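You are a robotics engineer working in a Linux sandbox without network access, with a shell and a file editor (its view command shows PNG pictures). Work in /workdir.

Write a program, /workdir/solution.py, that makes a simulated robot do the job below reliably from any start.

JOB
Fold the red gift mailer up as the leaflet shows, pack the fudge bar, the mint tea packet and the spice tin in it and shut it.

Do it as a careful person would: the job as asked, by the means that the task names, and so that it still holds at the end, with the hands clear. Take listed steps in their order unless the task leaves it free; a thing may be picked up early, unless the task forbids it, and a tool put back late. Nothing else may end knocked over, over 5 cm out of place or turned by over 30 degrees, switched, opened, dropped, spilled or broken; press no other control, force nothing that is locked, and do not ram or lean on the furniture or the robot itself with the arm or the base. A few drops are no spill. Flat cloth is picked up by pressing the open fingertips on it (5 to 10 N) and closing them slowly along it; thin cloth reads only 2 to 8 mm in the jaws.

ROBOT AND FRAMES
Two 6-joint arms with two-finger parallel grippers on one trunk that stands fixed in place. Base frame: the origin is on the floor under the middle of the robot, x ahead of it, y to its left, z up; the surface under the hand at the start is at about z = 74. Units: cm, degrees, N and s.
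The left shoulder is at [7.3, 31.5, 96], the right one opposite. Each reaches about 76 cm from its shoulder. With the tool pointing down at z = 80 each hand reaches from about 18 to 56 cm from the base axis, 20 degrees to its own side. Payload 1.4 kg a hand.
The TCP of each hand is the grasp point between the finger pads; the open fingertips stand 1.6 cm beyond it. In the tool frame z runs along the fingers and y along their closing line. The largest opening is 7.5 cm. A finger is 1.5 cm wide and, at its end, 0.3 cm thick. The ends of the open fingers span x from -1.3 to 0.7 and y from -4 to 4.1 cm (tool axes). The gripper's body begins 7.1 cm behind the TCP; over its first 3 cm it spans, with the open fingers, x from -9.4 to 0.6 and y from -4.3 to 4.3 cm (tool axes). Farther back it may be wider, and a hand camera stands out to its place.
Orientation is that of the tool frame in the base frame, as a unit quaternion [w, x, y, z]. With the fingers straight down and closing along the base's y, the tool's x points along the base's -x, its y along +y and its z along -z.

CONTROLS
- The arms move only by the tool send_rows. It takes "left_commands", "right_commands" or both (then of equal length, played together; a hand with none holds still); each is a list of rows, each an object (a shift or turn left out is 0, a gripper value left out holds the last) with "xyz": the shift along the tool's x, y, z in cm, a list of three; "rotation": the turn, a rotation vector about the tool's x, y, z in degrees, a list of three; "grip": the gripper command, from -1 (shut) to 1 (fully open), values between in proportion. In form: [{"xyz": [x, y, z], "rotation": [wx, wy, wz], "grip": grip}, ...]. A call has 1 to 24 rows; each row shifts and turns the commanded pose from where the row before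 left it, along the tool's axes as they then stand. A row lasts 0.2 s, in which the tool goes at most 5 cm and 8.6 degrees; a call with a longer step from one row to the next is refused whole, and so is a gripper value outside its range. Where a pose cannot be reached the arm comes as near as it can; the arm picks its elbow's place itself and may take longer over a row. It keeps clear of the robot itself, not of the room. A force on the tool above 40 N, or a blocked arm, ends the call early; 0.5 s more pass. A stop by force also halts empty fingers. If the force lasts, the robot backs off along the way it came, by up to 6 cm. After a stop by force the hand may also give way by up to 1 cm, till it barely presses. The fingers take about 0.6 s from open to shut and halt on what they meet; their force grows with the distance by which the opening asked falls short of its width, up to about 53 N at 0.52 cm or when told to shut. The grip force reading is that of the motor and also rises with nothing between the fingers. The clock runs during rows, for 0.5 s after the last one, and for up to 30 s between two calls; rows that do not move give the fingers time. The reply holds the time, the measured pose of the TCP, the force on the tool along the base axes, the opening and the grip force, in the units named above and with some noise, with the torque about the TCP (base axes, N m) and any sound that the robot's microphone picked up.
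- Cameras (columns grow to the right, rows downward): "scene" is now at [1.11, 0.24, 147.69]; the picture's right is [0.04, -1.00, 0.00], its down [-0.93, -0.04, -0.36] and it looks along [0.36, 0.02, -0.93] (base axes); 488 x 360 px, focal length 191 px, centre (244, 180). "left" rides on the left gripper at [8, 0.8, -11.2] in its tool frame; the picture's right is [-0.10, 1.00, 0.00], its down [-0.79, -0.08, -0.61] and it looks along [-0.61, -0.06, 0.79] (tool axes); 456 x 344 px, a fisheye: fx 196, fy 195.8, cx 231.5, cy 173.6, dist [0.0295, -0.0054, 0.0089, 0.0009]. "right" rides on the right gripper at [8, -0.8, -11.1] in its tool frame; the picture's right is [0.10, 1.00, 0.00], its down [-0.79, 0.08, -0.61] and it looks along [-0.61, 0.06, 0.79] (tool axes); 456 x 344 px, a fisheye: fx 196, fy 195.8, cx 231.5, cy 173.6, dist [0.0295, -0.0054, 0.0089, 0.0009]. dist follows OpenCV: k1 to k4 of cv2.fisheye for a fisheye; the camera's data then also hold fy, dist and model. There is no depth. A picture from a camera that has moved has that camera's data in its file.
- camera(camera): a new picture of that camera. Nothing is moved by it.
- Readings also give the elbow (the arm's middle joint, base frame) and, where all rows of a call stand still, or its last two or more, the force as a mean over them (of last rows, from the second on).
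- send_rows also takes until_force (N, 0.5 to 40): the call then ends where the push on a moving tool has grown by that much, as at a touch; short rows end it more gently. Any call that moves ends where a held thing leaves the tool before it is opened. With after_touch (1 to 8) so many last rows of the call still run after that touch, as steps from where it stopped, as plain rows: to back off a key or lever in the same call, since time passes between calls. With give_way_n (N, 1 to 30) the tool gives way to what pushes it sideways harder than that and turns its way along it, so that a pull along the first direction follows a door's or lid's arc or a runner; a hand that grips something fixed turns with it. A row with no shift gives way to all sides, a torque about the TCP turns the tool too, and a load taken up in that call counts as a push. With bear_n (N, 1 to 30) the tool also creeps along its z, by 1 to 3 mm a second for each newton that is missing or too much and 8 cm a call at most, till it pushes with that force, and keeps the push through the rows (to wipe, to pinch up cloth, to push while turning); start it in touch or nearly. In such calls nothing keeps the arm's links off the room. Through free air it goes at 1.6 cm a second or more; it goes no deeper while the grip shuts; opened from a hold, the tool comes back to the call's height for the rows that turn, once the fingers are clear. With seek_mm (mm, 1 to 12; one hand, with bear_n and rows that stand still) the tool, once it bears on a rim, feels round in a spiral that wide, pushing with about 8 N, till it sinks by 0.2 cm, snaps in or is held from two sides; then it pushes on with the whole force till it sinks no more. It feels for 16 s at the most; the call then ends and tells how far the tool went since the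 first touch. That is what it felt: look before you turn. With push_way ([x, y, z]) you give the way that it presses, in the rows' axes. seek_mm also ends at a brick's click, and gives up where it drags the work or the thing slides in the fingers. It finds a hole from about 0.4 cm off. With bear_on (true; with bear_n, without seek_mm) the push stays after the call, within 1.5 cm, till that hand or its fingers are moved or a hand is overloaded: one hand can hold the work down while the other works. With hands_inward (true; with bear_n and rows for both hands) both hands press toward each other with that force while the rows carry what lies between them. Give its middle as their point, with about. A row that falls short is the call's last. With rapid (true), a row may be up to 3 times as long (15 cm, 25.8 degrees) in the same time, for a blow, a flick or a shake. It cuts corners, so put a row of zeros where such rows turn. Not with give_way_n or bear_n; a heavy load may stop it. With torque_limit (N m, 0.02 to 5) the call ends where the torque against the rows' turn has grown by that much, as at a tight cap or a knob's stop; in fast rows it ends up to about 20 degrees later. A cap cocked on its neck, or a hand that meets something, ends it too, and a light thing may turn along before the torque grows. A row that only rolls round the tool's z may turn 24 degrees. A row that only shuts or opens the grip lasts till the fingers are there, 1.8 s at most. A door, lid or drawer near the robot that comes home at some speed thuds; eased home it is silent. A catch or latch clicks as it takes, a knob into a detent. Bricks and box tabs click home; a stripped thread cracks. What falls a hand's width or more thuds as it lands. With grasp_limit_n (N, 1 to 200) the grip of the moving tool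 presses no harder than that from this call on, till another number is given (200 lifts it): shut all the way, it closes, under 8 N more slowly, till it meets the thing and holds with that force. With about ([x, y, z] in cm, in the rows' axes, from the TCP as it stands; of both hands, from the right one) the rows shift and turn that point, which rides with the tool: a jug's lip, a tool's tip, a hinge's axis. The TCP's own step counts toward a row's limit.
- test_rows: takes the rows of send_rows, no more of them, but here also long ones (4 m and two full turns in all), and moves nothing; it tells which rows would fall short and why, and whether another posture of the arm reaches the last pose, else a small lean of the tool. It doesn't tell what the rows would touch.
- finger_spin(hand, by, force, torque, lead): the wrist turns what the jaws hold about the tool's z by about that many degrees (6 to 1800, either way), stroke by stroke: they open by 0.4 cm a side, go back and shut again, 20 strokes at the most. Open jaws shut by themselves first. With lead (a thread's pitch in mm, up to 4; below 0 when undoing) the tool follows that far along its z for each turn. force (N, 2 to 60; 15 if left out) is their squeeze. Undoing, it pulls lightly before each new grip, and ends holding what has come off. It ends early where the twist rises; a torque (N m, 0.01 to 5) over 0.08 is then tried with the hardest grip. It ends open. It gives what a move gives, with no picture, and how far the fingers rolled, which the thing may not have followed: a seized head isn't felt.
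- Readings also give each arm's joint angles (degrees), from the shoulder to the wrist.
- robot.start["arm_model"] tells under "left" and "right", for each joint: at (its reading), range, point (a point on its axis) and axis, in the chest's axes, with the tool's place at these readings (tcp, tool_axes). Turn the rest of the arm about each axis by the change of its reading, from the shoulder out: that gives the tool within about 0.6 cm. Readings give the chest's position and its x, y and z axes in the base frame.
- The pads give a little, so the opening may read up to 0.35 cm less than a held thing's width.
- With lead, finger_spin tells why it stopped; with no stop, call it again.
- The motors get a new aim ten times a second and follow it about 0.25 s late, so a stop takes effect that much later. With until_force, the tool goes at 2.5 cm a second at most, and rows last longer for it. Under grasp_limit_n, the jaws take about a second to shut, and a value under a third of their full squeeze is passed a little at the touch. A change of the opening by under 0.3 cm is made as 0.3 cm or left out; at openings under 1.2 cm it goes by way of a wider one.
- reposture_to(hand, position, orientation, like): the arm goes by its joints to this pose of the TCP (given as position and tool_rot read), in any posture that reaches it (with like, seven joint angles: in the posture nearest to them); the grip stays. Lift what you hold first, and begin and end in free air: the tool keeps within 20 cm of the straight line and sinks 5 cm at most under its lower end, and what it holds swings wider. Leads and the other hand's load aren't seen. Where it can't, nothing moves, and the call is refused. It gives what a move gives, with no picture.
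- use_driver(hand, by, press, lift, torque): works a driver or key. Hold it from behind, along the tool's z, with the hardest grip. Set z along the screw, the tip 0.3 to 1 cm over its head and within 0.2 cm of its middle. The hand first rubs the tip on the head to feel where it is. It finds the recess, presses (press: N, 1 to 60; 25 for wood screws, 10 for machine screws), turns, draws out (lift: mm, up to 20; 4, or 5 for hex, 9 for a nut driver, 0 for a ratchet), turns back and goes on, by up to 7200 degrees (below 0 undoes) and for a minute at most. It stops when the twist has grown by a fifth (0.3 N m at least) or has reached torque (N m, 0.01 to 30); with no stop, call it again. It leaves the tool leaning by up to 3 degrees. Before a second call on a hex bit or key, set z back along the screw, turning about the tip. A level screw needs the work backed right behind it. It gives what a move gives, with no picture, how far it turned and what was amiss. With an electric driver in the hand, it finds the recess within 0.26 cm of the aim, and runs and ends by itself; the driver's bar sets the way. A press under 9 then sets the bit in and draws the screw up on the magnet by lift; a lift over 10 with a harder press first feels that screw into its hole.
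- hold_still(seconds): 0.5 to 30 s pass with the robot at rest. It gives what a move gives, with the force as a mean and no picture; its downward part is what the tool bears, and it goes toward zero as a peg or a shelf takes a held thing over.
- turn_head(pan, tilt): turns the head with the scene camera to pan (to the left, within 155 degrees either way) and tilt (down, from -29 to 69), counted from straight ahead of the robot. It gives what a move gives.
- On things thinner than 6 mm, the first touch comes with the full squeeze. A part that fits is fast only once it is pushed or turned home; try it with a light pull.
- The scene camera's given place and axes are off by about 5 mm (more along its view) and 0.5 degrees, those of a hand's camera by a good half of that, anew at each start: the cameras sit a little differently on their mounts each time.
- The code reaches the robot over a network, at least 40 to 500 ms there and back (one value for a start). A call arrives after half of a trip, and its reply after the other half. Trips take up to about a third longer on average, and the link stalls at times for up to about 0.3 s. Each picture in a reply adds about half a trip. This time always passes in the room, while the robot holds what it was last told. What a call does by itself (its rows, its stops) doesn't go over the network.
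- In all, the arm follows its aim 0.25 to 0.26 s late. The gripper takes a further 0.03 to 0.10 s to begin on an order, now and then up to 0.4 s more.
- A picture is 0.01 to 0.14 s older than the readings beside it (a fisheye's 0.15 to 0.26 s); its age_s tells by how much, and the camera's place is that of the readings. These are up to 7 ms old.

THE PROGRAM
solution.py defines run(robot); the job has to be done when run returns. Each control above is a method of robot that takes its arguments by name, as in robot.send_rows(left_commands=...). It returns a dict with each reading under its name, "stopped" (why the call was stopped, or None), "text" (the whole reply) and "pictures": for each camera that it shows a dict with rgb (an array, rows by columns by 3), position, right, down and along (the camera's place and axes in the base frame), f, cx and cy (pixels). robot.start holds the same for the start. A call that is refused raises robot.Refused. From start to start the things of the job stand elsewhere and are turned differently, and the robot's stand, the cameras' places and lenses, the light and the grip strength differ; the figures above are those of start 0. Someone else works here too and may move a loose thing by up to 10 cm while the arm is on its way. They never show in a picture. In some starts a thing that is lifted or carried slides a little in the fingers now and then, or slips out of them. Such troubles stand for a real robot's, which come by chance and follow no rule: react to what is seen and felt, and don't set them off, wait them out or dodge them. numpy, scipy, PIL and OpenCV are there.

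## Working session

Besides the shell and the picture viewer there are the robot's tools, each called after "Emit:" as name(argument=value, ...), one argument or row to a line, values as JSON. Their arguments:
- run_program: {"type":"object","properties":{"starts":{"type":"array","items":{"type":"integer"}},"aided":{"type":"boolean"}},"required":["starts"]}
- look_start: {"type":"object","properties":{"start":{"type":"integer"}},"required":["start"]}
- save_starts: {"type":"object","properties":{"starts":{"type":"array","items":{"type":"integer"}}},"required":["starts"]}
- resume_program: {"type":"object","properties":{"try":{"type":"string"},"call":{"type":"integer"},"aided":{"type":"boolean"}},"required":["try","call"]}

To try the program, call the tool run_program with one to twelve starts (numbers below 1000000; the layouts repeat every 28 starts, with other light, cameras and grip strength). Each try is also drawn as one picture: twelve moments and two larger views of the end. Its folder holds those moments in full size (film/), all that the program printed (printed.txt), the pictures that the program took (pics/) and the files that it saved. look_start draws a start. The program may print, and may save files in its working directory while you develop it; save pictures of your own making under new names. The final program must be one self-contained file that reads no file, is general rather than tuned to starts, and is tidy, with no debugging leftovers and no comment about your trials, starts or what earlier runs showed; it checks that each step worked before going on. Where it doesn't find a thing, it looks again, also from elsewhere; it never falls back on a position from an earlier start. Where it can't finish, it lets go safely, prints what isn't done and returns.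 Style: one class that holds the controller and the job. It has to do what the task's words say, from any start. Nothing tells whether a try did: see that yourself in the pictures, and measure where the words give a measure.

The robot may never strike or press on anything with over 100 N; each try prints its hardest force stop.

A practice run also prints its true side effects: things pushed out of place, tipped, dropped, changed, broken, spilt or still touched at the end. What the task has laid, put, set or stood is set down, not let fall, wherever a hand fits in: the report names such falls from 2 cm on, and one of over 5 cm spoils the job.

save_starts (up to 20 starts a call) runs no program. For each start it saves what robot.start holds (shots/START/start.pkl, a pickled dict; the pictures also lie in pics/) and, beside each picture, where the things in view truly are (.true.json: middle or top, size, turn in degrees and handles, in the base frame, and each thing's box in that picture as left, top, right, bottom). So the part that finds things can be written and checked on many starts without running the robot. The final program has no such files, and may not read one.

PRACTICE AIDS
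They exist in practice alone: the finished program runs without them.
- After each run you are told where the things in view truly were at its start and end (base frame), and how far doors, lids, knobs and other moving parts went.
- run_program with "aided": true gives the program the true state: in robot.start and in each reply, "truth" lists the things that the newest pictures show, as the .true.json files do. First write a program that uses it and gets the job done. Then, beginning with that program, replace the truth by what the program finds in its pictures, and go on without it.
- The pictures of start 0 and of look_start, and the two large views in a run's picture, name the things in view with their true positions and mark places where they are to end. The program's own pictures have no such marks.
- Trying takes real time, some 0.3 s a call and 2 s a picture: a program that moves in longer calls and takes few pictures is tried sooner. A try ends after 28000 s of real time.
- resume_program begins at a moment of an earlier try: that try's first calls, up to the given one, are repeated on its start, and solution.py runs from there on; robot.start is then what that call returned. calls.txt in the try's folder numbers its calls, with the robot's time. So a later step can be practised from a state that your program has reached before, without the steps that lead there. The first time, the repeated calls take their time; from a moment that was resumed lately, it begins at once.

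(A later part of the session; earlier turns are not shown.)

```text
truly, at the start (base frame, cm): red gift mailer middle [32.0, 8.9, 74.1], turned -81.0 degrees; fudge bar middle [33.2, 46.3, 74.9], turned -52.0 degrees; red gift mailer inside top [32.3, 8.9, 74.3], turned -81.0 degrees; mint tea packet middle [22.3, 45.7, 74.9], turned 142.0 degrees; spice tin middle [32.0, -22.1, 74.9], turned -170.0 degrees; red gift mailer front wall middle [22.8, 7.4, 74.1], turned to 0.0 degrees (shut 90.0, open 0.0); red gift mailer right front ear middle [24.7, -3.9, 74.1], turned to -0.0 degrees (shut 90.0, open 0.0); red gift mailer right outer wall middle [34.0, -4.0, 74.1], turned to -0.0 degrees (shut 90.0, open 0.0); red gift mailer left inner wall middle [28.7, 29.5, 74.1], turned to 0.0 degrees (shut 90.0, open 0.0); red gift mailer left wall top middle [29.3, 25.6, 74.1], turned to 0.0 degrees (shut 90.0, open 0.0); red gift mailer right wall top middle [34.6, -7.9, 74.1], turned to 0.0 degrees (shut 90.0, open 0.0); red gift mailer back wall middle [41.2, 10.3, 74.1], turned to -0.0 degrees (shut 90.0, open 0.0); red gift mailer left outer wall middle [29.9, 21.7, 74.1], turned to -0.0 degrees (shut 90.0, open 0.0); red gift mailer left front ear middle [21.1, 18.8, 74.1], turned to -0.0 degrees (shut 90.0, open 0.0); red gift mailer right back ear middle [42.8, -1.1, 74.1], turned to 0.0 degrees (shut 90.0, open 0.0); red gift mailer right inner wall middle [35.2, -11.8, 74.1], turned to 0.0 degrees (shut 90.0, open 0.0)
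truly, at the end (base frame, cm): red gift mailer middle [38.1, -0.3, 74.1], turned -91.0 degrees; red gift mailer right wall top middle [37.9, -9.3, 81.5], turned to 80.3 degrees (shut 90.0, open 0.0); red gift mailer right outer wall middle [37.9, -9.6, 77.8], turned to 89.7 degrees (shut 90.0, open 0.0); red gift mailer left wall top middle [38.3, 8.7, 81.5], turned to 80.6 degrees (shut 90.0, open 0.0); red gift mailer right inner wall middle [37.9, -8.9, 78.0], turned to 99.1 degrees (shut 90.0, open 0.0); red gift mailer left outer wall middle [38.3, 9.1, 77.8], turned to 89.7 degrees (shut 90.0, open 0.0); red gift mailer right lid wing middle [38.1, -8.0, 78.5], turned to 99.5 degrees (shut 90.0, open 0.0); red gift mailer left inner wall middle [38.2, 8.4, 78.0], turned to 98.7 degrees (shut 90.0, open 0.0); red gift mailer left lid wing middle [38.4, 7.4, 78.6], turned to 100.6 degrees (shut 90.0, open 0.0)
truly, parts that move: red gift mailer front wall turns from 90 (shut) to 0 (open) degrees: 0 at the start, 0 to 139.2 on the way, 89.4 at the end; red gift mailer right front ear turns from 90 (shut) to 0 (open) degrees: -0 at the start, -8.5 to 158.6 on the way, 89.5 at the end; red gift mailer right outer wall turns from 90 (shut) to 0 (open) degrees: -0 at the start, -1.5 to 90.5 on the way, 89.7 at the end; red gift mailer left inner wall turns from 90 (shut) to 0 (open) degrees: 0 at the start, -1.1 to 110.3 on the way, 98.7 at the end; red gift mailer left wall top turns from 90 (shut) to 0 (open) degrees: 0 at the start, -1.3 to 99 on the way, 80.6 at the end; red gift mailer right wall top turns from 90 (shut) to 0 (open) degrees: 0 at the start, -1.2 to 97.8 on the way, 80.3 at the end; red gift mailer back wall turns from 90 (shut) to 0 (open)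 degrees: -0 at the start, -0 to 161.3 on the way, 90.9 at the end; red gift mailer left outer wall turns from 90 (shut) to 0 (open) degrees: -0 at the start, -0 to 90.4 on the way, 89.7 at the end

start 34: the program ran to its end; ended at 1551 s after 744 calls; force stops 0; side effects: none; picture: runs/099_start34/film.png
truly, at the start (base frame, cm): red gift mailer middle [48.0, -14.6, 74.1], turned -140.0 degrees; fudge bar middle [53.0, 24.5, 74.9], turned 93.0 degrees; red gift mailer inside top [48.2, -14.9, 74.3], turned -140.0 degrees; mint tea packet middle [70.3, 13.3, 74.9], turned 30.0 degrees; spice tin middle [41.9, -40.2, 74.9], turned 91.0 degrees; red gift mailer right front ear middle [33.3, -15.0, 74.1], turned to -0.0 degrees (shut 90.0, open 0.0); red gift mailer right wall top middle [35.0, -25.5, 74.1], turned to 0.0 degrees (shut 90.0, open 0.0); red gift mailer right outer wall middle [38.1, -23.0, 74.1], turned to -0.0 degrees (shut 90.0, open 0.0); red gift mailer right inner wall middle [32.0, -28.1, 74.1], turned to 0.0 degrees (shut 90.0, open 0.0); red gift mailer front wall middle [42.0, -7.5, 74.1], turned to 0.0 degrees (shut 90.0, open 0.0); red gift mailer right back ear middle [45.1, -29.0, 74.1], turned to 0.0 degrees (shut 90.0, open 0.0); red gift mailer back wall middle [54.0, -21.7, 74.1], turned to -0.0 degrees (shut 90.0, open 0.0); red gift mailer left front ear middle [50.8, -0.1, 74.1], turned to -0.0 degrees (shut 90.0, open 0.0); red gift mailer right lid wing middle [51.6, -35.7, 74.1], turned to 0.0 degrees (shut 90.0, open 0.0); red gift mailer left outer wall middle [57.9, -6.1, 74.1], turned to -0.0 degrees (shut 90.0, open 0.0); red gift mailer lid middle [59.9, -28.6, 74.1], turned to -0.0 degrees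 (shut 90.0, open 0.0)
truly, at the end (base frame, cm): red gift mailer middle [39.5, 0.5, 74.1], turned -88.0 degrees; fudge bar middle [40.5, 3.5, 75.2], turned -178.0 degrees; red gift mailer inside top [39.9, 0.5, 74.3], turned -88.0 degrees; mint tea packet middle [40.5, -2.3, 75.2], turned 2.0 degrees; spice tin middle [40.6, 0.4, 77.0], turned 110.0 degrees; red gift mailer left wall top middle [39.1, 9.5, 81.5], turned to 80.9 degrees (shut 90.0, open 0.0); red gift mailer right wall top middle [39.8, -8.6, 81.5], turned to 80.7 degrees (shut 90.0, open 0.0); red gift mailer left outer wall middle [39.1, 9.8, 77.8], turned to 89.7 degrees (shut 90.0, open 0.0); red gift mailer right outer wall middle [39.8, -8.9, 77.8], turned to 89.7 degrees (shut 90.0, open 0.0); red gift mailer left lid wing middle [41.9, 8.2, 86.8], turned to 101.5 degrees (shut 90.0, open 0.0); red gift mailer right lid wing middle [42.5, -7.1, 86.8], turned to 101.6 degrees (shut 90.0, open 0.0); red gift mailer left inner wall middle [39.1, 9.1, 78.0], turned to 98.5 degrees (shut 90.0, open 0.0); red gift mailer right inner wall middle [39.8, -8.2, 78.0], turned to 98.6 degrees (shut 90.0, open 0.0)
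truly, parts that move: red gift mailer right front ear turns from 90 (shut) to 0 (open) degrees: -0 at the start, -10.3 to 156.3 on the way, 89.5 at the end; red gift mailer right wall top turns from 90 (shut) to 0 (open) degrees: 0 at the start, -4.8 to 99.7 on the way, 80.7 at the end; red gift mailer right outer wall turns from 90 (shut) to 0 (open) degrees: -0 at the start, -1.6 to 90.4 on the way, 89.7 at the end; red gift mailer right inner wall turns from 90 (shut) to 0 (open) degrees: 0 at the start, -6.1 to 110.1 on the way, 98.6 at the end; red gift mailer front wall turns from 90 (shut) to 0 (open) degrees: 0 at the start, -0.1 to 140.1 on the way, 89.8 at the end; red gift mailer right back ear turns from 90 (shut) to 0 (open) degrees: 0 at the start, -39.3 to 154.9 on the way, 89.5 at the end; red gift mailer back wall turns from 90 (shut) to 0 (open) degrees: -0 at the start, -0 to 160.5 on the way, 89.9 at the end; red gift mailer left front ear turns from 90 (shut) to 0 (open) degrees: -0 at the start, -10.3 to 157.2 on the way, 89.5 at the end
Stopped because the lid is not shut. Not done: shut the lid.

start 35: the program ran to its end; ended at 1109 s after 611 calls; force stops 0; side effects: none; picture: runs/099_start35/film.png
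truly, at the start (base frame, cm): red gift mailer middle [37.2, 5.1, 74.1], turned 50.0 degrees; fudge bar middle [31.4, 36.1, 74.9], turned 80.0 degrees; red gift mailer inside top [36.9, 5.3, 74.3], turned 50.0 degrees; mint tea packet middle [58.8, 31.1, 74.9], turned 135.0 degrees; spice tin middle [50.6, -18.1, 74.9], turned 26.0 degrees; red gift mailer right lid wing middle [30.2, 25.3, 74.1], turned to 0.0 degrees (shut 90.0, open 0.0); red gift mailer right back ear middle [37.6, 19.8, 74.1], turned to 0.0 degrees (shut 90.0, open 0.0); red gift mailer lid middle [23.1, 17.0, 74.1], turned to -0.0 degrees (shut 90.0, open 0.0); red gift mailer back wall middle [30.1, 11.1, 74.1], turned to -0.0 degrees (shut 90.0, open 0.0); red gift mailer tuck flap middle [16.4, 22.6, 74.1], turned to -0.0 degrees (shut 90.0, open 0.0); red gift mailer right outer wall middle [45.6, 15.0, 74.1], turned to -0.0 degrees (shut 90.0, open 0.0); red gift mailer right wall top middle [48.1, 18.1, 74.1], turned to 0.0 degrees (shut 90.0, open 0.0); red gift mailer right inner wall middle [50.7, 21.0, 74.1], turned to 0.0 degrees (shut 90.0, open 0.0); red gift mailer left lid wing middle [16.1, 8.6, 74.1], turned to 0.0 degrees (shut 90.0, open 0.0); red gift mailer left back ear middle [22.8, 2.2, 74.1], turned to 0.0 degrees (shut 90.0, open 0.0); red gift mailer right front ear middle [51.6, 8.0, 74.1], turned to -0.0 degrees (shut 90.0, open 0.0)
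truly, at the end (base frame, cm): red gift mailer middle [39.4, -0.3, 74.1], turned -90.0 degrees; red gift mailer right wall top middle [39.4, -9.3, 81.5], turned to 80.5 degrees (shut 90.0, open 0.0); red gift mailer left wall top middle [39.4, 8.7, 81.5], turned to 81.0 degrees (shut 90.0, open 0.0); red gift mailer right outer wall middle [39.4, -9.7, 77.8], turned to 89.7 degrees (shut 90.0, open 0.0); red gift mailer left outer wall middle [39.4, 9.0, 77.8], turned to 89.7 degrees (shut 90.0, open 0.0); red gift mailer right inner wall middle [39.4, -9.0, 78.0], turned to 98.8 degrees (shut 90.0, open 0.0); red gift mailer left inner wall middle [39.4, 8.3, 78.0], turned to 98.4 degrees (shut 90.0, open 0.0); red gift mailer right lid wing middle [39.6, -8.1, 78.5], turned to 98.4 degrees (shut 90.0, open 0.0); red gift mailer left lid wing middle [39.6, 7.4, 78.5], turned to 99.6 degrees (shut 90.0, open 0.0)
truly, parts that move: red gift mailer right lid wing turns from 90 (shut) to 0 (open) degrees: 0 at the start, 0 to 168.3 on the way, 98.4 at the end; red gift mailer right back ear turns from 90 (shut) to 0 (open) degrees: 0 at the start, -47.5 to 150 on the way, 89.5 at the end; red gift mailer lid turns from 90 (shut) to 0 (open) degrees: -0 at the start, -50.2 to 91.5 on the way, 91.5 at the end; red gift mailer back wall turns from 90 (shut) to 0 (open) degrees: -0 at the start, -0 to 161.4 on the way, 90.9 at the end; red gift mailer tuck flap turns from 90 (shut) to 0 (open) degrees: -0 at the start, -0.3 to 124 on the way, 88.2 at the end; red gift mailer right outer wall turns from 90 (shut) to 0 (open) degrees: -0 at the start, -1.5 to 90.5 on the way, 89.7 at the end; red gift mailer right wall top turns from 90 (shut) to 0 (open) degrees: 0 at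 the start, -1.2 to 98.3 on the way, 80.5 at the end; red gift mailer right inner wall turns from 90 (shut) to 0 (open) degrees: 0 at the start, -1 to 111 on the way, 98.8 at the end

start 41: the program ran to its end; ended at 1117 s after 595 calls; force stops 0; side effects: none; picture: runs/099_start41/film.png
truly, at the start (base frame, cm): red gift mailer middle [43.7, 0.6, 74.1], turned -97.0 degrees; fudge bar middle [65.7, 34.7, 74.9], turned -103.0 degrees; red gift mailer inside top [44.1, 0.5, 74.3], turned -97.0 degrees; mint tea packet middle [52.9, 32.2, 74.9], turned 35.0 degrees; spice tin middle [55.1, -17.4, 74.9], turned -122.0 degrees; red gift mailer right front ear middle [33.2, -9.7, 74.1], turned to -0.0 degrees (shut 90.0, open 0.0); red gift mailer front wall middle [34.5, 1.7, 74.1], turned to -0.0 degrees (shut 90.0, open 0.0); red gift mailer right outer wall middle [42.2, -12.3, 74.1], turned to -0.0 degrees (shut 90.0, open 0.0); red gift mailer right wall top middle [41.7, -16.3, 74.1], turned to 0.0 degrees (shut 90.0, open 0.0); red gift mailer right inner wall middle [41.2, -20.2, 74.1], turned to 0.0 degrees (shut 90.0, open 0.0); red gift mailer left front ear middle [36.1, 13.1, 74.1], turned to -0.0 degrees (shut 90.0, open 0.0); red gift mailer right back ear middle [51.4, -12.0, 74.1], turned to 0.0 degrees (shut 90.0, open 0.0); red gift mailer back wall middle [53.0, -0.6, 74.1], turned to -0.0 degrees (shut 90.0, open 0.0); red gift mailer left outer wall middle [45.3, 13.5, 74.1], turned to -0.0 degrees (shut 90.0, open 0.0); red gift mailer left wall top middle [45.8, 17.4, 74.1], turned to 0.0 degrees (shut 90.0, open 0.0); red gift mailer left back ear middle [54.2, 10.9, 74.1], turned to 0.0 degrees (shut 90.0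, open 0.0)
truly, at the end (base frame, cm): red gift mailer middle [39.2, 1.3, 74.1], turned -87.0 degrees; red gift mailer left wall top middle [38.7, 10.3, 81.5], turned to 80.2 degrees (shut 90.0, open 0.0); red gift mailer right wall top middle [39.6, -7.7, 81.5], turned to 80.9 degrees (shut 90.0, open 0.0); red gift mailer left outer wall middle [38.7, 10.6, 77.8], turned to 89.7 degrees (shut 90.0, open 0.0); red gift mailer right outer wall middle [39.6, -8.1, 77.8], turned to 89.7 degrees (shut 90.0, open 0.0); red gift mailer left inner wall middle [38.7, 9.9, 78.0], turned to 99.1 degrees (shut 90.0, open 0.0); red gift mailer right inner wall middle [39.6, -7.4, 78.0], turned to 98.4 degrees (shut 90.0, open 0.0); red gift mailer left lid wing middle [39.0, 9.0, 78.6], turned to 100.3 degrees (shut 90.0, open 0.0); red gift mailer right lid wing middle [39.7, -6.5, 78.5], turned to 99.0 degrees (shut 90.0, open 0.0)
truly, parts that move: red gift mailer right front ear turns from 90 (shut) to 0 (open) degrees: -0 at the start, -7.9 to 154 on the way, 89.5 at the end; red gift mailer front wall turns from 90 (shut) to 0 (open) degrees: -0 at the start, -0 to 139 on the way, 89.4 at the end; red gift mailer right outer wall turns from 90 (shut) to 0 (open) degrees: -0 at the start, -1.6 to 90.4 on the way, 89.7 at the end; red gift mailer right wall top turns from 90 (shut) to 0 (open) degrees: 0 at the start, -1.1 to 99.2 on the way, 80.9 at the end; red gift mailer right inner wall turns from 90 (shut) to 0 (open) degrees: 0 at the start, -0.9 to 108.7 on the way, 98.4 at the end; red gift mailer left front ear turns from 90 (shut) to 0 (open) degrees: -0 at the start, -7.9 to 153.6 on the way, 89.5 at the end; red gift mailer right back ear turns from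 90 (shut) to 0 (open) degrees: 0 at the start, -75.5 to 152.5 on the way, 89.5 at the end; red gift mailer back wall turns from 90 (shut) to 0 (open) degrees: -0 at the start, -0 to 161.5 on the way, 90.9 at the end

start 42: the program ran to its end; ended at 973 s after 548 calls; force stops 0; side effects: none; picture: runs/099_start42/film.png
truly, at the start (base frame, cm): red gift mailer middle [35.0, 14.7, 74.1], turned -106.0 degrees; fudge bar middle [50.7, 35.3, 74.9], turned 100.0 degrees; red gift mailer inside top [35.4, 14.6, 74.3], turned -106.0 degrees; mint tea packet middle [60.4, 35.7, 74.9], turned -116.0 degrees; spice tin middle [54.7, -12.0, 74.9], turned -172.0 degrees; red gift mailer right wall top middle [30.4, -1.6, 74.1], turned to 0.0 degrees (shut 90.0, open 0.0); red gift mailer right outer wall middle [31.5, 2.2, 74.1], turned to -0.0 degrees (shut 90.0, open 0.0); red gift mailer right inner wall middle [29.3, -5.4, 74.1], turned to 0.0 degrees (shut 90.0, open 0.0); red gift mailer right front ear middle [23.1, 6.1, 74.1], turned to -0.0 degrees (shut 90.0, open 0.0); red gift mailer left inner wall middle [40.7, 34.9, 74.1], turned to 0.0 degrees (shut 90.0, open 0.0); red gift mailer left wall top middle [39.6, 31.1, 74.1], turned to 0.0 degrees (shut 90.0, open 0.0); red gift mailer left front ear middle [29.3, 28.3, 74.1], turned to -0.0 degrees (shut 90.0, open 0.0); red gift mailer left outer wall middle [38.5, 27.3, 74.1], turned to -0.0 degrees (shut 90.0, open 0.0); red gift mailer right back ear middle [40.7, 1.2, 74.1], turned to 0.0 degrees (shut 90.0, open 0.0); red gift mailer front wall middle [26.1, 17.3, 74.1], turned to -0.0 degrees (shut 90.0, open 0.0); red gift mailer left back ear middle [46.9, 23.3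, 74.1], turned to 0.0 degrees (shut 90.0, open 0.0)
truly, at the end (base frame, cm): red gift mailer middle [39.3, -1.0, 74.1], turned -89.0 degrees; red gift mailer right wall top middle [39.5, -10.0, 81.5], turned to 80.7 degrees (shut 90.0, open 0.0); red gift mailer right outer wall middle [39.5, -10.3, 77.8], turned to 89.7 degrees (shut 90.0, open 0.0); red gift mailer right inner wall middle [39.5, -9.6, 78.0], turned to 98.7 degrees (shut 90.0, open 0.0); red gift mailer left wall top middle [39.1, 8.1, 81.5], turned to 79.9 degrees (shut 90.0, open 0.0); red gift mailer right lid wing middle [39.7, -8.8, 78.5], turned to 97.3 degrees (shut 90.0, open 0.0); red gift mailer left outer wall middle [39.1, 8.4, 77.8], turned to 89.7 degrees (shut 90.0, open 0.0); red gift mailer left inner wall middle [39.1, 7.7, 78.0], turned to 99.4 degrees (shut 90.0, open 0.0); red gift mailer left lid wing middle [39.3, 6.8, 78.5], turned to 99.5 degrees (shut 90.0, open 0.0)
truly, parts that move: red gift mailer right wall top turns from 90 (shut) to 0 (open) degrees: 0 at the start, -0.1 to 99.3 on the way, 80.7 at the end; red gift mailer right outer wall turns from 90 (shut) to 0 (open) degrees: -0 at the start, -0 to 90.4 on the way, 89.7 at the end; red gift mailer right inner wall turns from 90 (shut) to 0 (open) degrees: 0 at the start, -0.1 to 107.9 on the way, 98.7 at the end; red gift mailer right front ear turns from 90 (shut) to 0 (open) degrees: -0 at the start, -7.5 to 156.4 on the way, 89.5 at the end; red gift mailer left inner wall turns from 90 (shut) to 0 (open) degrees: 0 at the start, -0.1 to 109.2 on the way, 99.4 at the end; red gift mailer left wall top turns from 90 (shut) to 0 (open) degrees: 0 at the start, -0.4 to 98.1 on the way, 79.9 at the end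; red gift mailer left front ear turns from 90 (shut) to 0 (open) degrees: -0 at the start, -7.5 to 158.5 on the way, 89.5 at the end; red gift mailer left outer wall turns from 90 (shut) to 0 (open) degrees: -0 at the start, -1.7 to 90.5 on the way, 89.7 at the end

start 45: the program ran to its end; ended at 1022 s after 592 calls; force stops 0; side effects: none; picture: runs/099_start45/film.png
truly, at the start (base frame, cm): red gift mailer middle [33.9, 2.5, 74.1], turned -74.0 degrees; fudge bar middle [33.1, 42.0, 74.9], turned -168.0 degrees; red gift mailer inside top [34.3, 2.6, 74.3], turned -74.0 degrees; mint tea packet middle [41.7, 28.3, 74.9], turned -42.0 degrees; spice tin middle [51.1, -27.2, 74.9], turned -121.0 degrees; red gift mailer right front ear middle [28.3, -11.1, 74.1], turned to -0.0 degrees (shut 90.0, open 0.0); red gift mailer front wall middle [25.0, -0.1, 74.1], turned to -0.0 degrees (shut 90.0, open 0.0); red gift mailer left inner wall middle [28.0, 22.6, 74.1], turned to 0.0 degrees (shut 90.0, open 0.0); red gift mailer left wall top middle [29.1, 18.8, 74.1], turned to 0.0 degrees (shut 90.0, open 0.0); red gift mailer right outer wall middle [37.5, -10.0, 74.1], turned to -0.0 degrees (shut 90.0, open 0.0); red gift mailer left back ear middle [39.5, 16.1, 74.1], turned to 0.0 degrees (shut 90.0, open 0.0); red gift mailer right wall top middle [38.7, -13.8, 74.1], turned to 0.0 degrees (shut 90.0, open 0.0); red gift mailer left outer wall middle [30.2, 15.0, 74.1], turned to -0.0 degrees (shut 90.0, open 0.0); red gift mailer right inner wall middle [39.8, -17.5, 74.1], turned to 0.0 degrees (shut 90.0, open 0.0); red gift mailer left lid wing middle [48.5, 18.2, 74.1], turned to 0.0 degrees (shut 90.0, open 0.0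); red gift mailer left front ear middle [21.9, 11.0, 74.1], turned to -0.0 degrees (shut 90.0, open 0.0)
truly, at the end (base frame, cm): red gift mailer middle [40.7, 1.0, 74.1], turned -88.0 degrees; red gift mailer right wall top middle [41.1, -8.0, 81.5], turned to 80.4 degrees (shut 90.0, open 0.0); red gift mailer left wall top middle [40.4, 10.0, 81.5], turned to 81.1 degrees (shut 90.0, open 0.0); red gift mailer right outer wall middle [41.1, -8.3, 77.8], turned to 89.7 degrees (shut 90.0, open 0.0); red gift mailer left outer wall middle [40.4, 10.4, 77.8], turned to 89.7 degrees (shut 90.0, open 0.0); red gift mailer right inner wall middle [41.0, -7.6, 78.0], turned to 98.9 degrees (shut 90.0, open 0.0); red gift mailer left inner wall middle [40.5, 9.6, 78.0], turned to 98.3 degrees (shut 90.0, open 0.0); red gift mailer right lid wing middle [41.2, -6.8, 78.5], turned to 99.1 degrees (shut 90.0, open 0.0); red gift mailer left lid wing middle [40.7, 8.9, 78.5], turned to 97.0 degrees (shut 90.0, open 0.0)
truly, parts that move: red gift mailer right front ear turns from 90 (shut) to 0 (open) degrees: -0 at the start, -10.2 to 160.7 on the way, 89.5 at the end; red gift mailer front wall turns from 90 (shut) to 0 (open) degrees: -0 at the start, -0 to 140.1 on the way, 89.4 at the end; red gift mailer left inner wall turns from 90 (shut) to 0 (open) degrees: 0 at the start, -0.1 to 107.8 on the way, 98.3 at the end; red gift mailer left wall top turns from 90 (shut) to 0 (open) degrees: 0 at the start, -0.2 to 98.5 on the way, 81.1 at the end; red gift mailer right outer wall turns from 90 (shut) to 0 (open) degrees: -0 at the start, -0 to 90.4 on the way, 89.7 at the end; red gift mailer left back ear turns from 90 (shut) to 0 (open) degrees: 0 at the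 start, -41.6 to 153.7 on the way, 89.5 at the end; red gift mailer right wall top turns from 90 (shut) to 0 (open) degrees: 0 at the start, -0.1 to 99.1 on the way, 80.4 at the end; red gift mailer left outer wall turns from 90 (shut) to 0 (open) degrees: -0 at the start, -1.7 to 90.4 on the way, 89.7 at the end

start 50: the program ran to its end; ended at 963 s after 549 calls; force stops 0; side effects: none; picture: runs/099_start50/film.png
truly, at the start (base frame, cm): red gift mailer middle [35.8, 8.1, 74.1], turned -74.0 degrees; fudge bar middle [63.1, 30.7, 74.9], turned -159.0 degrees; red gift mailer inside top [36.2, 8.2, 74.3], turned -74.0 degrees; mint tea packet middle [53.6, 45.8, 74.9], turned 141.0 degrees; spice tin middle [51.3, -27.8, 74.9], turned -23.0 degrees; red gift mailer right front ear middle [30.2, -5.5, 74.1], turned to -0.0 degrees (shut 90.0, open 0.0); red gift mailer front wall middle [26.9, 5.5, 74.1], turned to -0.0 degrees (shut 90.0, open 0.0); red gift mailer right outer wall middle [39.4, -4.4, 74.1], turned to -0.0 degrees (shut 90.0, open 0.0); red gift mailer left inner wall middle [30.0, 28.2, 74.1], turned to 0.0 degrees (shut 90.0, open 0.0); red gift mailer left wall top middle [31.1, 24.4, 74.1], turned to 0.0 degrees (shut 90.0, open 0.0); red gift mailer right wall top middle [40.5, -8.2, 74.1], turned to 0.0 degrees (shut 90.0, open 0.0); red gift mailer left outer wall middle [32.2, 20.6, 74.1], turned to -0.0 degrees (shut 90.0, open 0.0); red gift mailer right inner wall middle [41.6, -12.0, 74.1], turned to 0.0 degrees (shut 90.0, open 0.0); red gift mailer left front ear middle [23.8, 16.6, 74.1], turned to -0.0 degrees (shut 90.0, open 0.0); red gift mailer left back ear middle [41.4, 21.7, 74.1],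 turned to 0.0 degrees (shut 90.0, open 0.0); red gift mailer right back ear middle [47.8, -0.4, 74.1], turned to 0.0 degrees (shut 90.0, open 0.0)
truly, at the end (base frame, cm): red gift mailer middle [39.4, 1.6, 74.1], turned -87.0 degrees; red gift mailer right wall top middle [39.9, -7.4, 81.5], turned to 80.6 degrees (shut 90.0, open 0.0); red gift mailer left wall top middle [38.9, 10.6, 81.5], turned to 80.3 degrees (shut 90.0, open 0.0); red gift mailer right outer wall middle [39.9, -7.7, 77.8], turned to 89.7 degrees (shut 90.0, open 0.0); red gift mailer left outer wall middle [38.9, 11.0, 77.8], turned to 89.7 degrees (shut 90.0, open 0.0); red gift mailer right inner wall middle [39.9, -7.0, 78.0], turned to 98.8 degrees (shut 90.0, open 0.0); red gift mailer left inner wall middle [39.0, 10.3, 78.0], turned to 99.0 degrees (shut 90.0, open 0.0); red gift mailer right lid wing middle [40.0, -6.0, 78.6], turned to 100.7 degrees (shut 90.0, open 0.0); red gift mailer left lid wing middle [39.2, 9.4, 78.5], turned to 98.6 degrees (shut 90.0, open 0.0)
truly, parts that move: red gift mailer right front ear turns from 90 (shut) to 0 (open) degrees: -0 at the start, -8.8 to 158 on the way, 89.5 at the end; red gift mailer front wall turns from 90 (shut) to 0 (open) degrees: -0 at the start, -0 to 139.4 on the way, 89.4 at the end; red gift mailer right outer wall turns from 90 (shut) to 0 (open) degrees: -0 at the start, -0 to 90.4 on the way, 89.7 at the end; red gift mailer left inner wall turns from 90 (shut) to 0 (open) degrees: 0 at the start, -0.8 to 110.6 on the way, 99 at the end; red gift mailer left wall top turns from 90 (shut) to 0 (open) degrees: 0 at the start, -1 to 95.8 on the way, 80.3 at the end; red gift mailer right wall top turns from 90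 (shut) to 0 (open) degrees: 0 at the start, -0.2 to 97.9 on the way, 80.6 at the end; red gift mailer left outer wall turns from 90 (shut) to 0 (open) degrees: -0 at the start, -1.4 to 90.7 on the way, 89.7 at the end; red gift mailer right inner wall turns from 90 (shut) to 0 (open) degrees: 0 at the start, 0 to 111 on the way, 98.8 at the end

start 53: the program ran to its end; ended at 841 s after 485 calls; force stops 0; side effects: none; picture: runs/099_start53/film.png
truly, at the start (base frame, cm): red gift mailer middle [40.1, 8.9, 74.1], turned -83.0 degrees; fudge bar middle [74.4, 42.0, 74.9], turned -56.0 degrees; red gift mailer inside top [40.5, 8.9, 74.3], turned -83.0 degrees; mint tea packet middle [51.4, 32.5, 74.9], turned 89.0 degrees; spice tin middle [37.9, -23.2, 74.9], turned 86.0 degrees; red gift mailer right front ear middle [32.4, -3.6, 74.1], turned to -0.0 degrees (shut 90.0, open 0.0); red gift mailer front wall middle [30.9, 7.8, 74.1], turned to -0.0 degrees (shut 90.0, open 0.0); red gift mailer right outer wall middle [41.6, -4.0, 74.1], turned to -0.0 degrees (shut 90.0, open 0.0); red gift mailer right wall top middle [42.1, -8.0, 74.1], turned to 0.0 degrees (shut 90.0, open 0.0); red gift mailer right inner wall middle [42.6, -11.9, 74.1], turned to 0.0 degrees (shut 90.0, open 0.0); red gift mailer left front ear middle [29.7, 19.3, 74.1], turned to -0.0 degrees (shut 90.0, open 0.0); red gift mailer right back ear middle [50.6, -1.5, 74.1], turned to 0.0 degrees (shut 90.0, open 0.0); red gift mailer back wall middle [49.4, 9.9, 74.1], turned to -0.0 degrees (shut 90.0, open 0.0); red gift mailer left outer wall middle [38.6, 21.8, 74.1], turned to -0.0 degrees (shut 90.0, open 0.0); red gift mailer left wall top middle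 [38.2, 25.7, 74.1], turned to 0.0 degrees (shut 90.0, open 0.0); red gift mailer left inner wall middle [37.7, 29.6, 74.1], turned to 0.0 degrees (shut 90.0, open 0.0)
truly, at the end (base frame, cm): red gift mailer middle [38.9, -1.2, 74.1], turned -92.0 degrees; fudge bar middle [57.4, 39.6, 74.9], turned -71.0 degrees; red gift mailer inside top [39.3, -1.3, 74.3], turned -92.0 degrees; mint tea packet middle [52.6, 36.0, 74.9], turned 19.0 degrees; spice tin middle [48.9, -41.5, 74.9], turned 58.0 degrees; red gift mailer left wall top middle [39.3, 7.8, 81.5], turned to 81.0 degrees (shut 90.0, open 0.0); red gift mailer left lid wing middle [47.4, 9.3, 86.4], turned to -0.0 degrees (shut 90.0, open 0.0); red gift mailer left outer wall middle [39.3, 8.1, 77.8], turned to 89.7 degrees (shut 90.0, open 0.0); red gift mailer right wall top middle [38.5, -10.3, 81.5], turned to 80.3 degrees (shut 90.0, open 0.0); red gift mailer left inner wall middle [39.3, 7.4, 78.0], turned to 98.4 degrees (shut 90.0, open 0.0); red gift mailer right lid wing middle [47.0, -12.5, 86.2], turned to -10.4 degrees (shut 90.0, open 0.0); red gift mailer right outer wall middle [38.5, -10.6, 77.8], turned to 89.7 degrees (shut 90.0, open 0.0); red gift mailer right inner wall middle [38.6, -9.9, 78.0], turned to 99.1 degrees (shut 90.0, open 0.0)
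truly, parts that move: red gift mailer right front ear turns from 90 (shut) to 0 (open) degrees: -0 at the start, -10 to 151.8 on the way, 89.5 at the end; red gift mailer front wall turns from 90 (shut) to 0 (open) degrees: -0 at the start, -0 to 140 on the way, 91 at the end; red gift mailer right outer wall turns from 90 (shut) to 0 (open) degrees: -0 at the start, -0 to 90.4 on the way, 89.7 at the end; red gift mailer right wall top turns from 90 (shut) to 0 (open) degrees: 0 at the start, -1 to 98.9 on the way, 80.3 at the end; red gift mailer right inner wall turns from 90 (shut) to 0 (open) degrees: 0 at the start, -0.8 to 111.2 on the way, 99.1 at the end; red gift mailer left front ear turns from 90 (shut) to 0 (open) degrees: -0 at the start, -10 to 156.5 on the way, 89.5 at the end; red gift mailer right back ear turns from 90 (shut) to 0 (open) degrees: 0 at the start, -76 to 148 on the way, 89.5 at the end; red gift mailer back wall turns from 90 (shut) to 0 (open) degrees: -0 at the start, -0 to 161.7 on the way, 89.3 at the end
Stopped because the fudge bar is not packed. Not done: pack the fudge bar, pack the mint tea packet, pack the spice tin, shut the lid.

start 36: the program ran to its end; ended at 1084 s after 619 calls; force stops 0; side effects: none; picture: runs/099_start36/film.png
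truly, at the start (base frame, cm): red gift mailer middle [39.3, -12.5, 74.1], turned 44.0 degrees; fudge bar middle [31.4, 40.2, 74.9], turned 157.0 degrees; red gift mailer inside top [39.0, -12.2, 74.3], turned 44.0 degrees; mint tea packet middle [49.2, 18.9, 74.9], turned 148.0 degrees; spice tin middle [43.1, -42.5, 74.9], turned 145.0 degrees; red gift mailer left outer wall middle [29.9, -21.4, 74.1], turned to -0.0 degrees (shut 90.0, open 0.0); red gift mailer left front ear middle [37.3, -27.0, 74.1], turned to -0.0 degrees (shut 90.0, open 0.0); red gift mailer left wall top middle [27.0, -24.2, 74.1], turned to 0.0 degrees (shut 90.0, open 0.0); red gift mailer front wall middle [45.7, -19.2, 74.1], turned to 0.0 degrees (shut 90.0, open 0.0); red gift mailer left back ear middle [24.6, -13.8, 74.1], turned to 0.0 degrees (shut 90.0, open 0.0); red gift mailer back wall middle [32.9, -5.7, 74.1], turned to -0.0 degrees (shut 90.0, open 0.0); red gift mailer left inner wall middle [24.1, -26.9, 74.1], turned to 0.0 degrees (shut 90.0, open 0.0); red gift mailer tuck flap middle [20.6, 7.3, 74.1], turned to -0.0 degrees (shut 90.0, open 0.0); red gift mailer lid middle [26.6, 0.9, 74.1], turned to -0.0 degrees (shut 90.0, open 0.0); red gift mailer right lid wing middle [34.5, 8.4, 74.1], turned to 0.0 degrees (shut 90.0, open 0.0); red gift mailer left lid wing middle [18.7, -6.6, 74.1], turned to 0.0 degrees (shut 90.0, open 0.0)
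truly, at the end (base frame, cm): red gift mailer middle [40.0, -0.3, 74.1], turned -91.0 degrees; red gift mailer left wall top middle [40.1, 8.7, 81.5], turned to 80.6 degrees (shut 90.0, open 0.0); red gift mailer right wall top middle [39.9, -9.3, 81.5], turned to 80.5 degrees (shut 90.0, open 0.0); red gift mailer left outer wall middle [40.2, 9.1, 77.8], turned to 89.7 degrees (shut 90.0, open 0.0); red gift mailer right outer wall middle [39.9, -9.6, 77.8], turned to 89.7 degrees (shut 90.0, open 0.0); red gift mailer left inner wall middle [40.1, 8.3, 78.0], turned to 98.7 degrees (shut 90.0, open 0.0); red gift mailer right inner wall middle [39.9, -8.9, 78.0], turned to 98.8 degrees (shut 90.0, open 0.0); red gift mailer right lid wing middle [40.1, -8.2, 78.5], turned to 97.2 degrees (shut 90.0, open 0.0); red gift mailer left lid wing middle [40.3, 7.4, 78.6], turned to 100.6 degrees (shut 90.0, open 0.0)
truly, parts that move: red gift mailer left outer wall turns from 90 (shut) to 0 (open) degrees: -0 at the start, -0 to 90.4 on the way, 89.7 at the end; red gift mailer left front ear turns from 90 (shut) to 0 (open) degrees: -0 at the start, -6.9 to 163.6 on the way, 89.5 at the end; red gift mailer left wall top turns from 90 (shut) to 0 (open) degrees: 0 at the start, -1.1 to 99.2 on the way, 80.6 at the end; red gift mailer front wall turns from 90 (shut) to 0 (open) degrees: 0 at the start, 0 to 138.5 on the way, 89.4 at the end; red gift mailer left back ear turns from 90 (shut) to 0 (open) degrees: 0 at the start, -75.5 to 152 on the way, 89.5 at the end; red gift mailer back wall turns from 90 (shut) to 0 (open) degrees: -0 at the start, -0 to 161.5 on the way, 90.9 at the end; red gift mailer left inner wall turns from 90 (shut) to 0 (open) degrees: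 0 at the start, -0.9 to 110.8 on the way, 98.7 at the end; red gift mailer tuck flap turns from 90 (shut) to 0 (open) degrees: -0 at the start, -0 to 122.9 on the way, 88.2 at the end
```

```bash
cd /workdir; cp solution.py v/final_099.py 2>/dev/null; ls runs/099_start34 runs/099_start34/film; ls runs/099_start34/pics | tail -30; tail -130 runs/099_start34/calls.txt | cut -c1-150 | awk 'NR%1==0' | head -20
```

```text
runs/099_start34:
calls.txt
film
film.png
pics
printed.txt
solution.py

runs/099_start34/film:
00_0s.png
01_308s.png
02_567s.png
03_759s.png
04_972s.png
05_1135s.png
06_1260s.png
07_1363s.png
08_1437s.png
09_1476s.png
10_1519s.png
11_1551s.png
725_scene.json
725_scene.png
726_left.json
726_left.png
732_scene.json
732_scene.png
733_left.json
733_left.png
741_scene.json
741_scene.png
744_scene.json
744_scene.png
745_left.json
745_left.png
750_scene.json
750_scene.png
751_left.json
751_left.png
759_scene.json
759_scene.png
762_scene.json
762_scene.png
763_left.json
763_left.png
768_scene.json
768_scene.png
769_left.json
769_left.png
777_scene.json
777_scene.png
615 1276.5 s send_rows
616 1276.9 s camera
617 1280.8 s send_rows
618 1282.2 s hold_still
619 1282.6 s camera
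620 1283.2 s camera
621 1286.7 s send_rows
622 1288.0 s send_rows
623 1289.3 s send_rows
624 1290.7 s send_rows
625 1292.1 s hold_still
626 1292.5 s camera
627 1293.0 s camera
628 1296.6 s send_rows
629 1301.9 s send_rows
630 1304.4 s send_rows
631 1310.3 s hold_still
632 1313.0 s send_rows
633 1314.8 s send_rows
634 1316.2 s hold_still
```

View /workdir/runs/099_start34/film.png

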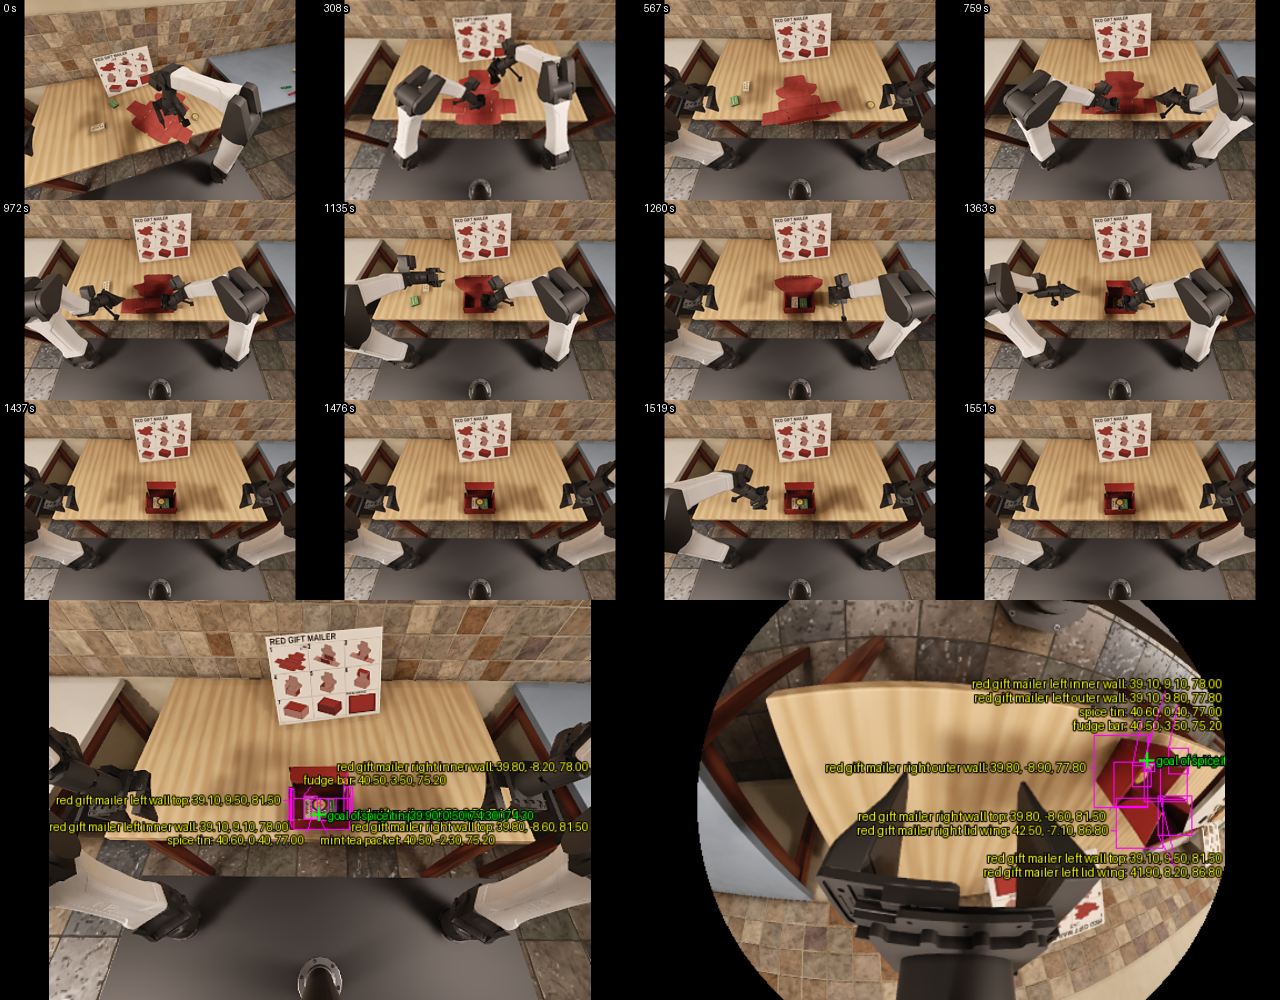

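View /workdir/runs/099_start53/film.png

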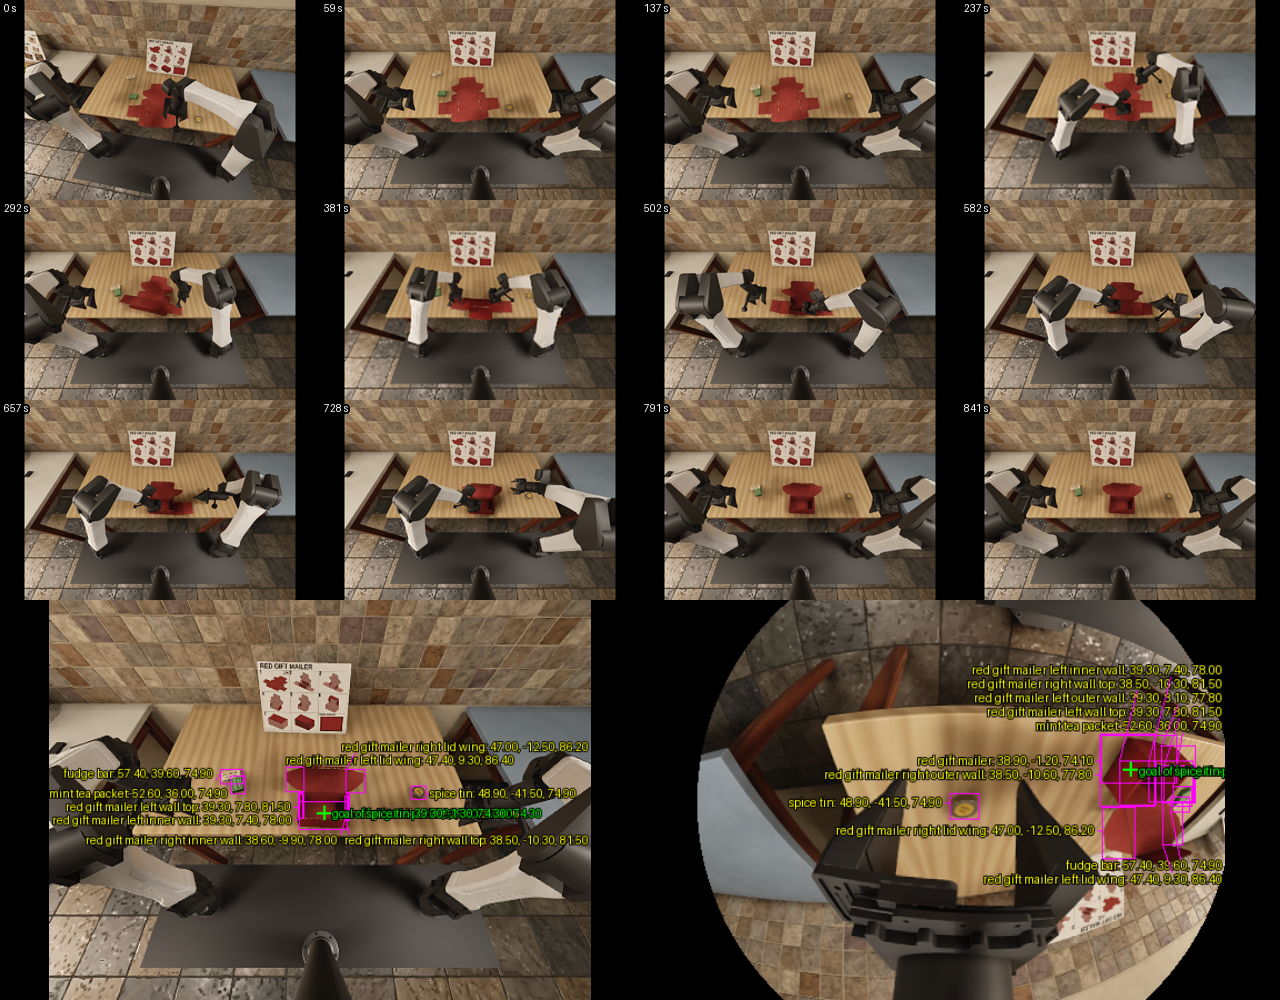

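```bash
cd /workdir; tail -82 runs/099_start34/calls.txt | cut -c1-110 | awk '{printf "%s | ", $0} END {print ""}' | sed 's/send_rows/S/g; s/camera/C/g; s/hold_still/H/g; s/ s / /g'; echo; tail -60 runs/099_start53/calls.txt | cut -c1-110 | awk '{printf "%s | ", $0} END {print ""}' | sed 's/send_rows/S/g; s/camera/C/g; s/hold_still/H/g; s/ s / /g'; ls runs/099_start53/pics | grep png | tr '\n' ' '; cat runs/099_start34/pics/777_scene.json | head -c 600
```

```text
663 1378.7 H | 664 1379.1 C | 665 1379.6 C | 666 1383.2 S | 667 1384.5 S | 668 1385.9 S | 669 1387.3 H | 670 1387.7 C | 671 1388.3 C | 672 1391.9 S | 673 1397.2 S | 674 1399.9 S | 675 1405.8 H | 676 1408.5 S | 677 1410.4 S | 678 1411.8 H | 679 1412.1 C | 680 1412.7 C | 681 1413.3 C | 682 1418.8 S | 683 1423.7 S | 684 1427.4 S | 685 1428.9 S | 686 1430.2 S | 687 1433.1 S | 688 1436.8 S | 689 1437.1 C | 690 1441.2 S | 691 1442.5 H | 692 1442.9 C | 693 1443.5 C | 694 1447.0 S | 695 1448.5 S | 696 1449.8 S | 697 1451.3 S | 698 1452.7 H | 699 1453.0 C | 700 1453.6 C | 701 1457.8 S | 702 1462.5 S | 703 1466.2 S | 704 1467.7 S | 705 1469.0 S | 706 1471.8 S | 707 1475.3 S | 708 1475.7 C | 709 1479.8 S | 710 1481.1 H | 711 1481.5 C | 712 1482.1 C | 713 1485.7 S | 714 1487.5 S | 715 1489.0 S | 716 1490.4 H | 717 1490.7 C | 718 1491.3 C | 719 1495.5 S | 720 1500.2 S | 721 1503.9 S | 722 1505.3 S | 723 1506.6 S | 724 1509.5 S | 725 1513.2 S | 726 1513.6 C | 727 1517.6 S | 728 1519.0 H | 729 1519.4 C | 730 1520.0 C | 731 1523.5 S | 732 1524.8 S | 733 1526.3 S | 734 1527.7 H | 735 1528.0 C | 736 1528.6 C | 737 1532.8 S | 738 1537.5 S | 739 1541.2 S | 740 1542.7 S | 741 1544.0 S | 742 1546.9 S | 743 1550.6 S | 744 1551.0 C | 

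426 761.9 C | 427 763.2 S | 428 764.0 S | 429 764.2 C | 430 766.7 S | 431 767.8 S | 432 769.7 S | 433 772.5 S | 434 773.7 turn_head | 435 773.9 C | 436 777.0 S | 437 778.0 S | 438 778.9 S | 439 779.1 C | 440 780.3 S | 441 781.2 S | 442 781.4 C | 443 784.0 S | 444 784.9 S | 445 786.8 S | 446 789.5 S | 447 790.7 turn_head | 448 790.9 C | 449 794.0 S | 450 795.1 S | 451 796.0 S | 452 796.1 C | 453 797.4 S | 454 798.3 S | 455 798.5 C | 456 800.9 S | 457 801.8 S | 458 803.7 S | 459 806.4 S | 460 807.6 turn_head | 461 807.8 C | 462 810.8 S | 463 811.9 S | 464 812.8 S | 465 813.0 C | 466 814.2 S | 467 815.1 S | 468 815.3 C | 469 817.7 S | 470 818.6 S | 471 820.5 S | 472 823.2 S | 473 824.4 turn_head | 474 824.5 C | 475 827.8 S | 476 828.9 S | 477 829.8 S | 478 830.0 C | 479 831.2 S | 480 832.1 S | 481 832.3 C | 482 834.8 S | 483 835.7 S | 484 837.6 S | 485 840.5 S | 
000_left.png 000_right.png 000_scene.png 003_scene.png 007_left.png 010_left.png 014_left.png 017_left.png 021_left.png 026_right.png 029_right.png 033_right.png 036_right.png 040_right.png 042_scene.png 045_scene.png 047_scene.png 049_scene.png 051_scene.png 055_right.png 059_right.png 073_scene.png 075_scene.png 080_left.png 083_left.png 098_scene.png 100_scene.png 109_scene.png 110_scene.png 116_scene.png 122_scene.png 123_left.png 132_scene.png 133_left.png 134_right.png 139_scene.png 140_left.png 141_right.png 150_scene.png 151_left.png 152_right.png 157_scene.png 158_left.png 159_right.png 174_scene.png 175_left.png 176_right.png 179_scene.png 181_scene.png 183_scene.png 185_scene.png 187_scene.png 189_scene.png 190_scene.png 195_scene.png 201_scene.png 206_scene.png 207_left.png 217_scene.png 218_left.png 219_right.png 224_scene.png 225_left.png 226_right.png 247_scene.png 248_left.png 249_right.png 254_scene.png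 255_right.png 261_scene.png 262_right.png 266_scene.png 267_left.png 268_right.png 276_scene.png 277_left.png 278_right.png 286_scene.png 287_left.png 288_right.png 296_scene.png 297_left.png 298_right.png 301_scene.png 302_left.png 303_right.png 330_scene.png 331_left.png 332_right.png 339_scene.png 340_left.png 345_scene.png 346_left.png 350_scene.png 351_left.png 352_right.png 360_scene.png 361_left.png 362_right.png 369_scene.png 370_left.png 371_right.png 379_scene.png 380_left.png 381_right.png 387_scene.png 388_left.png 389_right.png 417_scene.png 418_left.png 419_right.png 429_scene.png 430_left.png 431_right.png 437_scene.png 441_left.png 444_left.png 450_scene.png 454_left.png 457_left.png 463_scene.png 467_left.png 470_left.png 476_scene.png 480_left.png 483_left.png 489_scene.png 493_left.png 496_left.png 502_scene.png 506_left.png 509_left.png {"position": [2.25, 0.0, 148.65], "right": [0.0007, -1.0, 0.0], "down": [-0.8657, -0.0006, -0.5006], "along": [0.5006, 0.0004, -0.8657], "f": 227.5, "cx": 244.0, "cy": 180.0, "age_s": 0.046}
```

```bash
cd /workdir; ls runs/099_start34/pics | grep png | tail -32 | tr '\n' ' '; cat dev/mont.py | head -20
```

```text
668_scene.png 669_left.png 670_right.png 678_scene.png 679_left.png 680_right.png 688_scene.png 689_left.png 690_right.png 697_scene.png 698_left.png 703_scene.png 704_left.png 712_scene.png 713_left.png 714_right.png 722_scene.png 725_scene.png 726_left.png 732_scene.png 733_left.png 741_scene.png 744_scene.png 745_left.png 750_scene.png 751_left.png 759_scene.png 762_scene.png 763_left.png 768_scene.png 769_left.png 777_scene.png import sys
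from PIL import Image, ImageDraw
def mont(files,out,cols=3,scale=1.0):
    ims=[Image.open(f).convert('RGB') for f in files]
    w=int(max(i.width for i in ims)*scale); h=int(max(i.height for i in ims)*scale)
    W=Image.new('RGB',(w*cols,h*((len(ims)+cols-1)//cols)))
    for k,(f,i) in enumerate(zip(files,ims)):
        i=i.resize((int(i.width*scale),int(i.height*scale)),Image.LANCZOS); ImageDraw.Draw(i).text((3,3),f.split('/')[-1],fill=(255,255,0)); W.paste(i,((k%cols)*w,(k//cols)*h))
    W.save(out)
if __name__=='__main__': mont(sys.argv[3:],'/workdir/v/a.png',int(sys.argv[1]),float(sys.argv[2]))
```

```bash
cd /workdir; p=runs/099_start34/pics; python3 dev/mont.py 3 1.0 $p/712_scene.png $p/713_left.png $p/714_right.png $p/722_scene.png $p/732_scene.png $p/733_left.png
```

```text
(no output)
```

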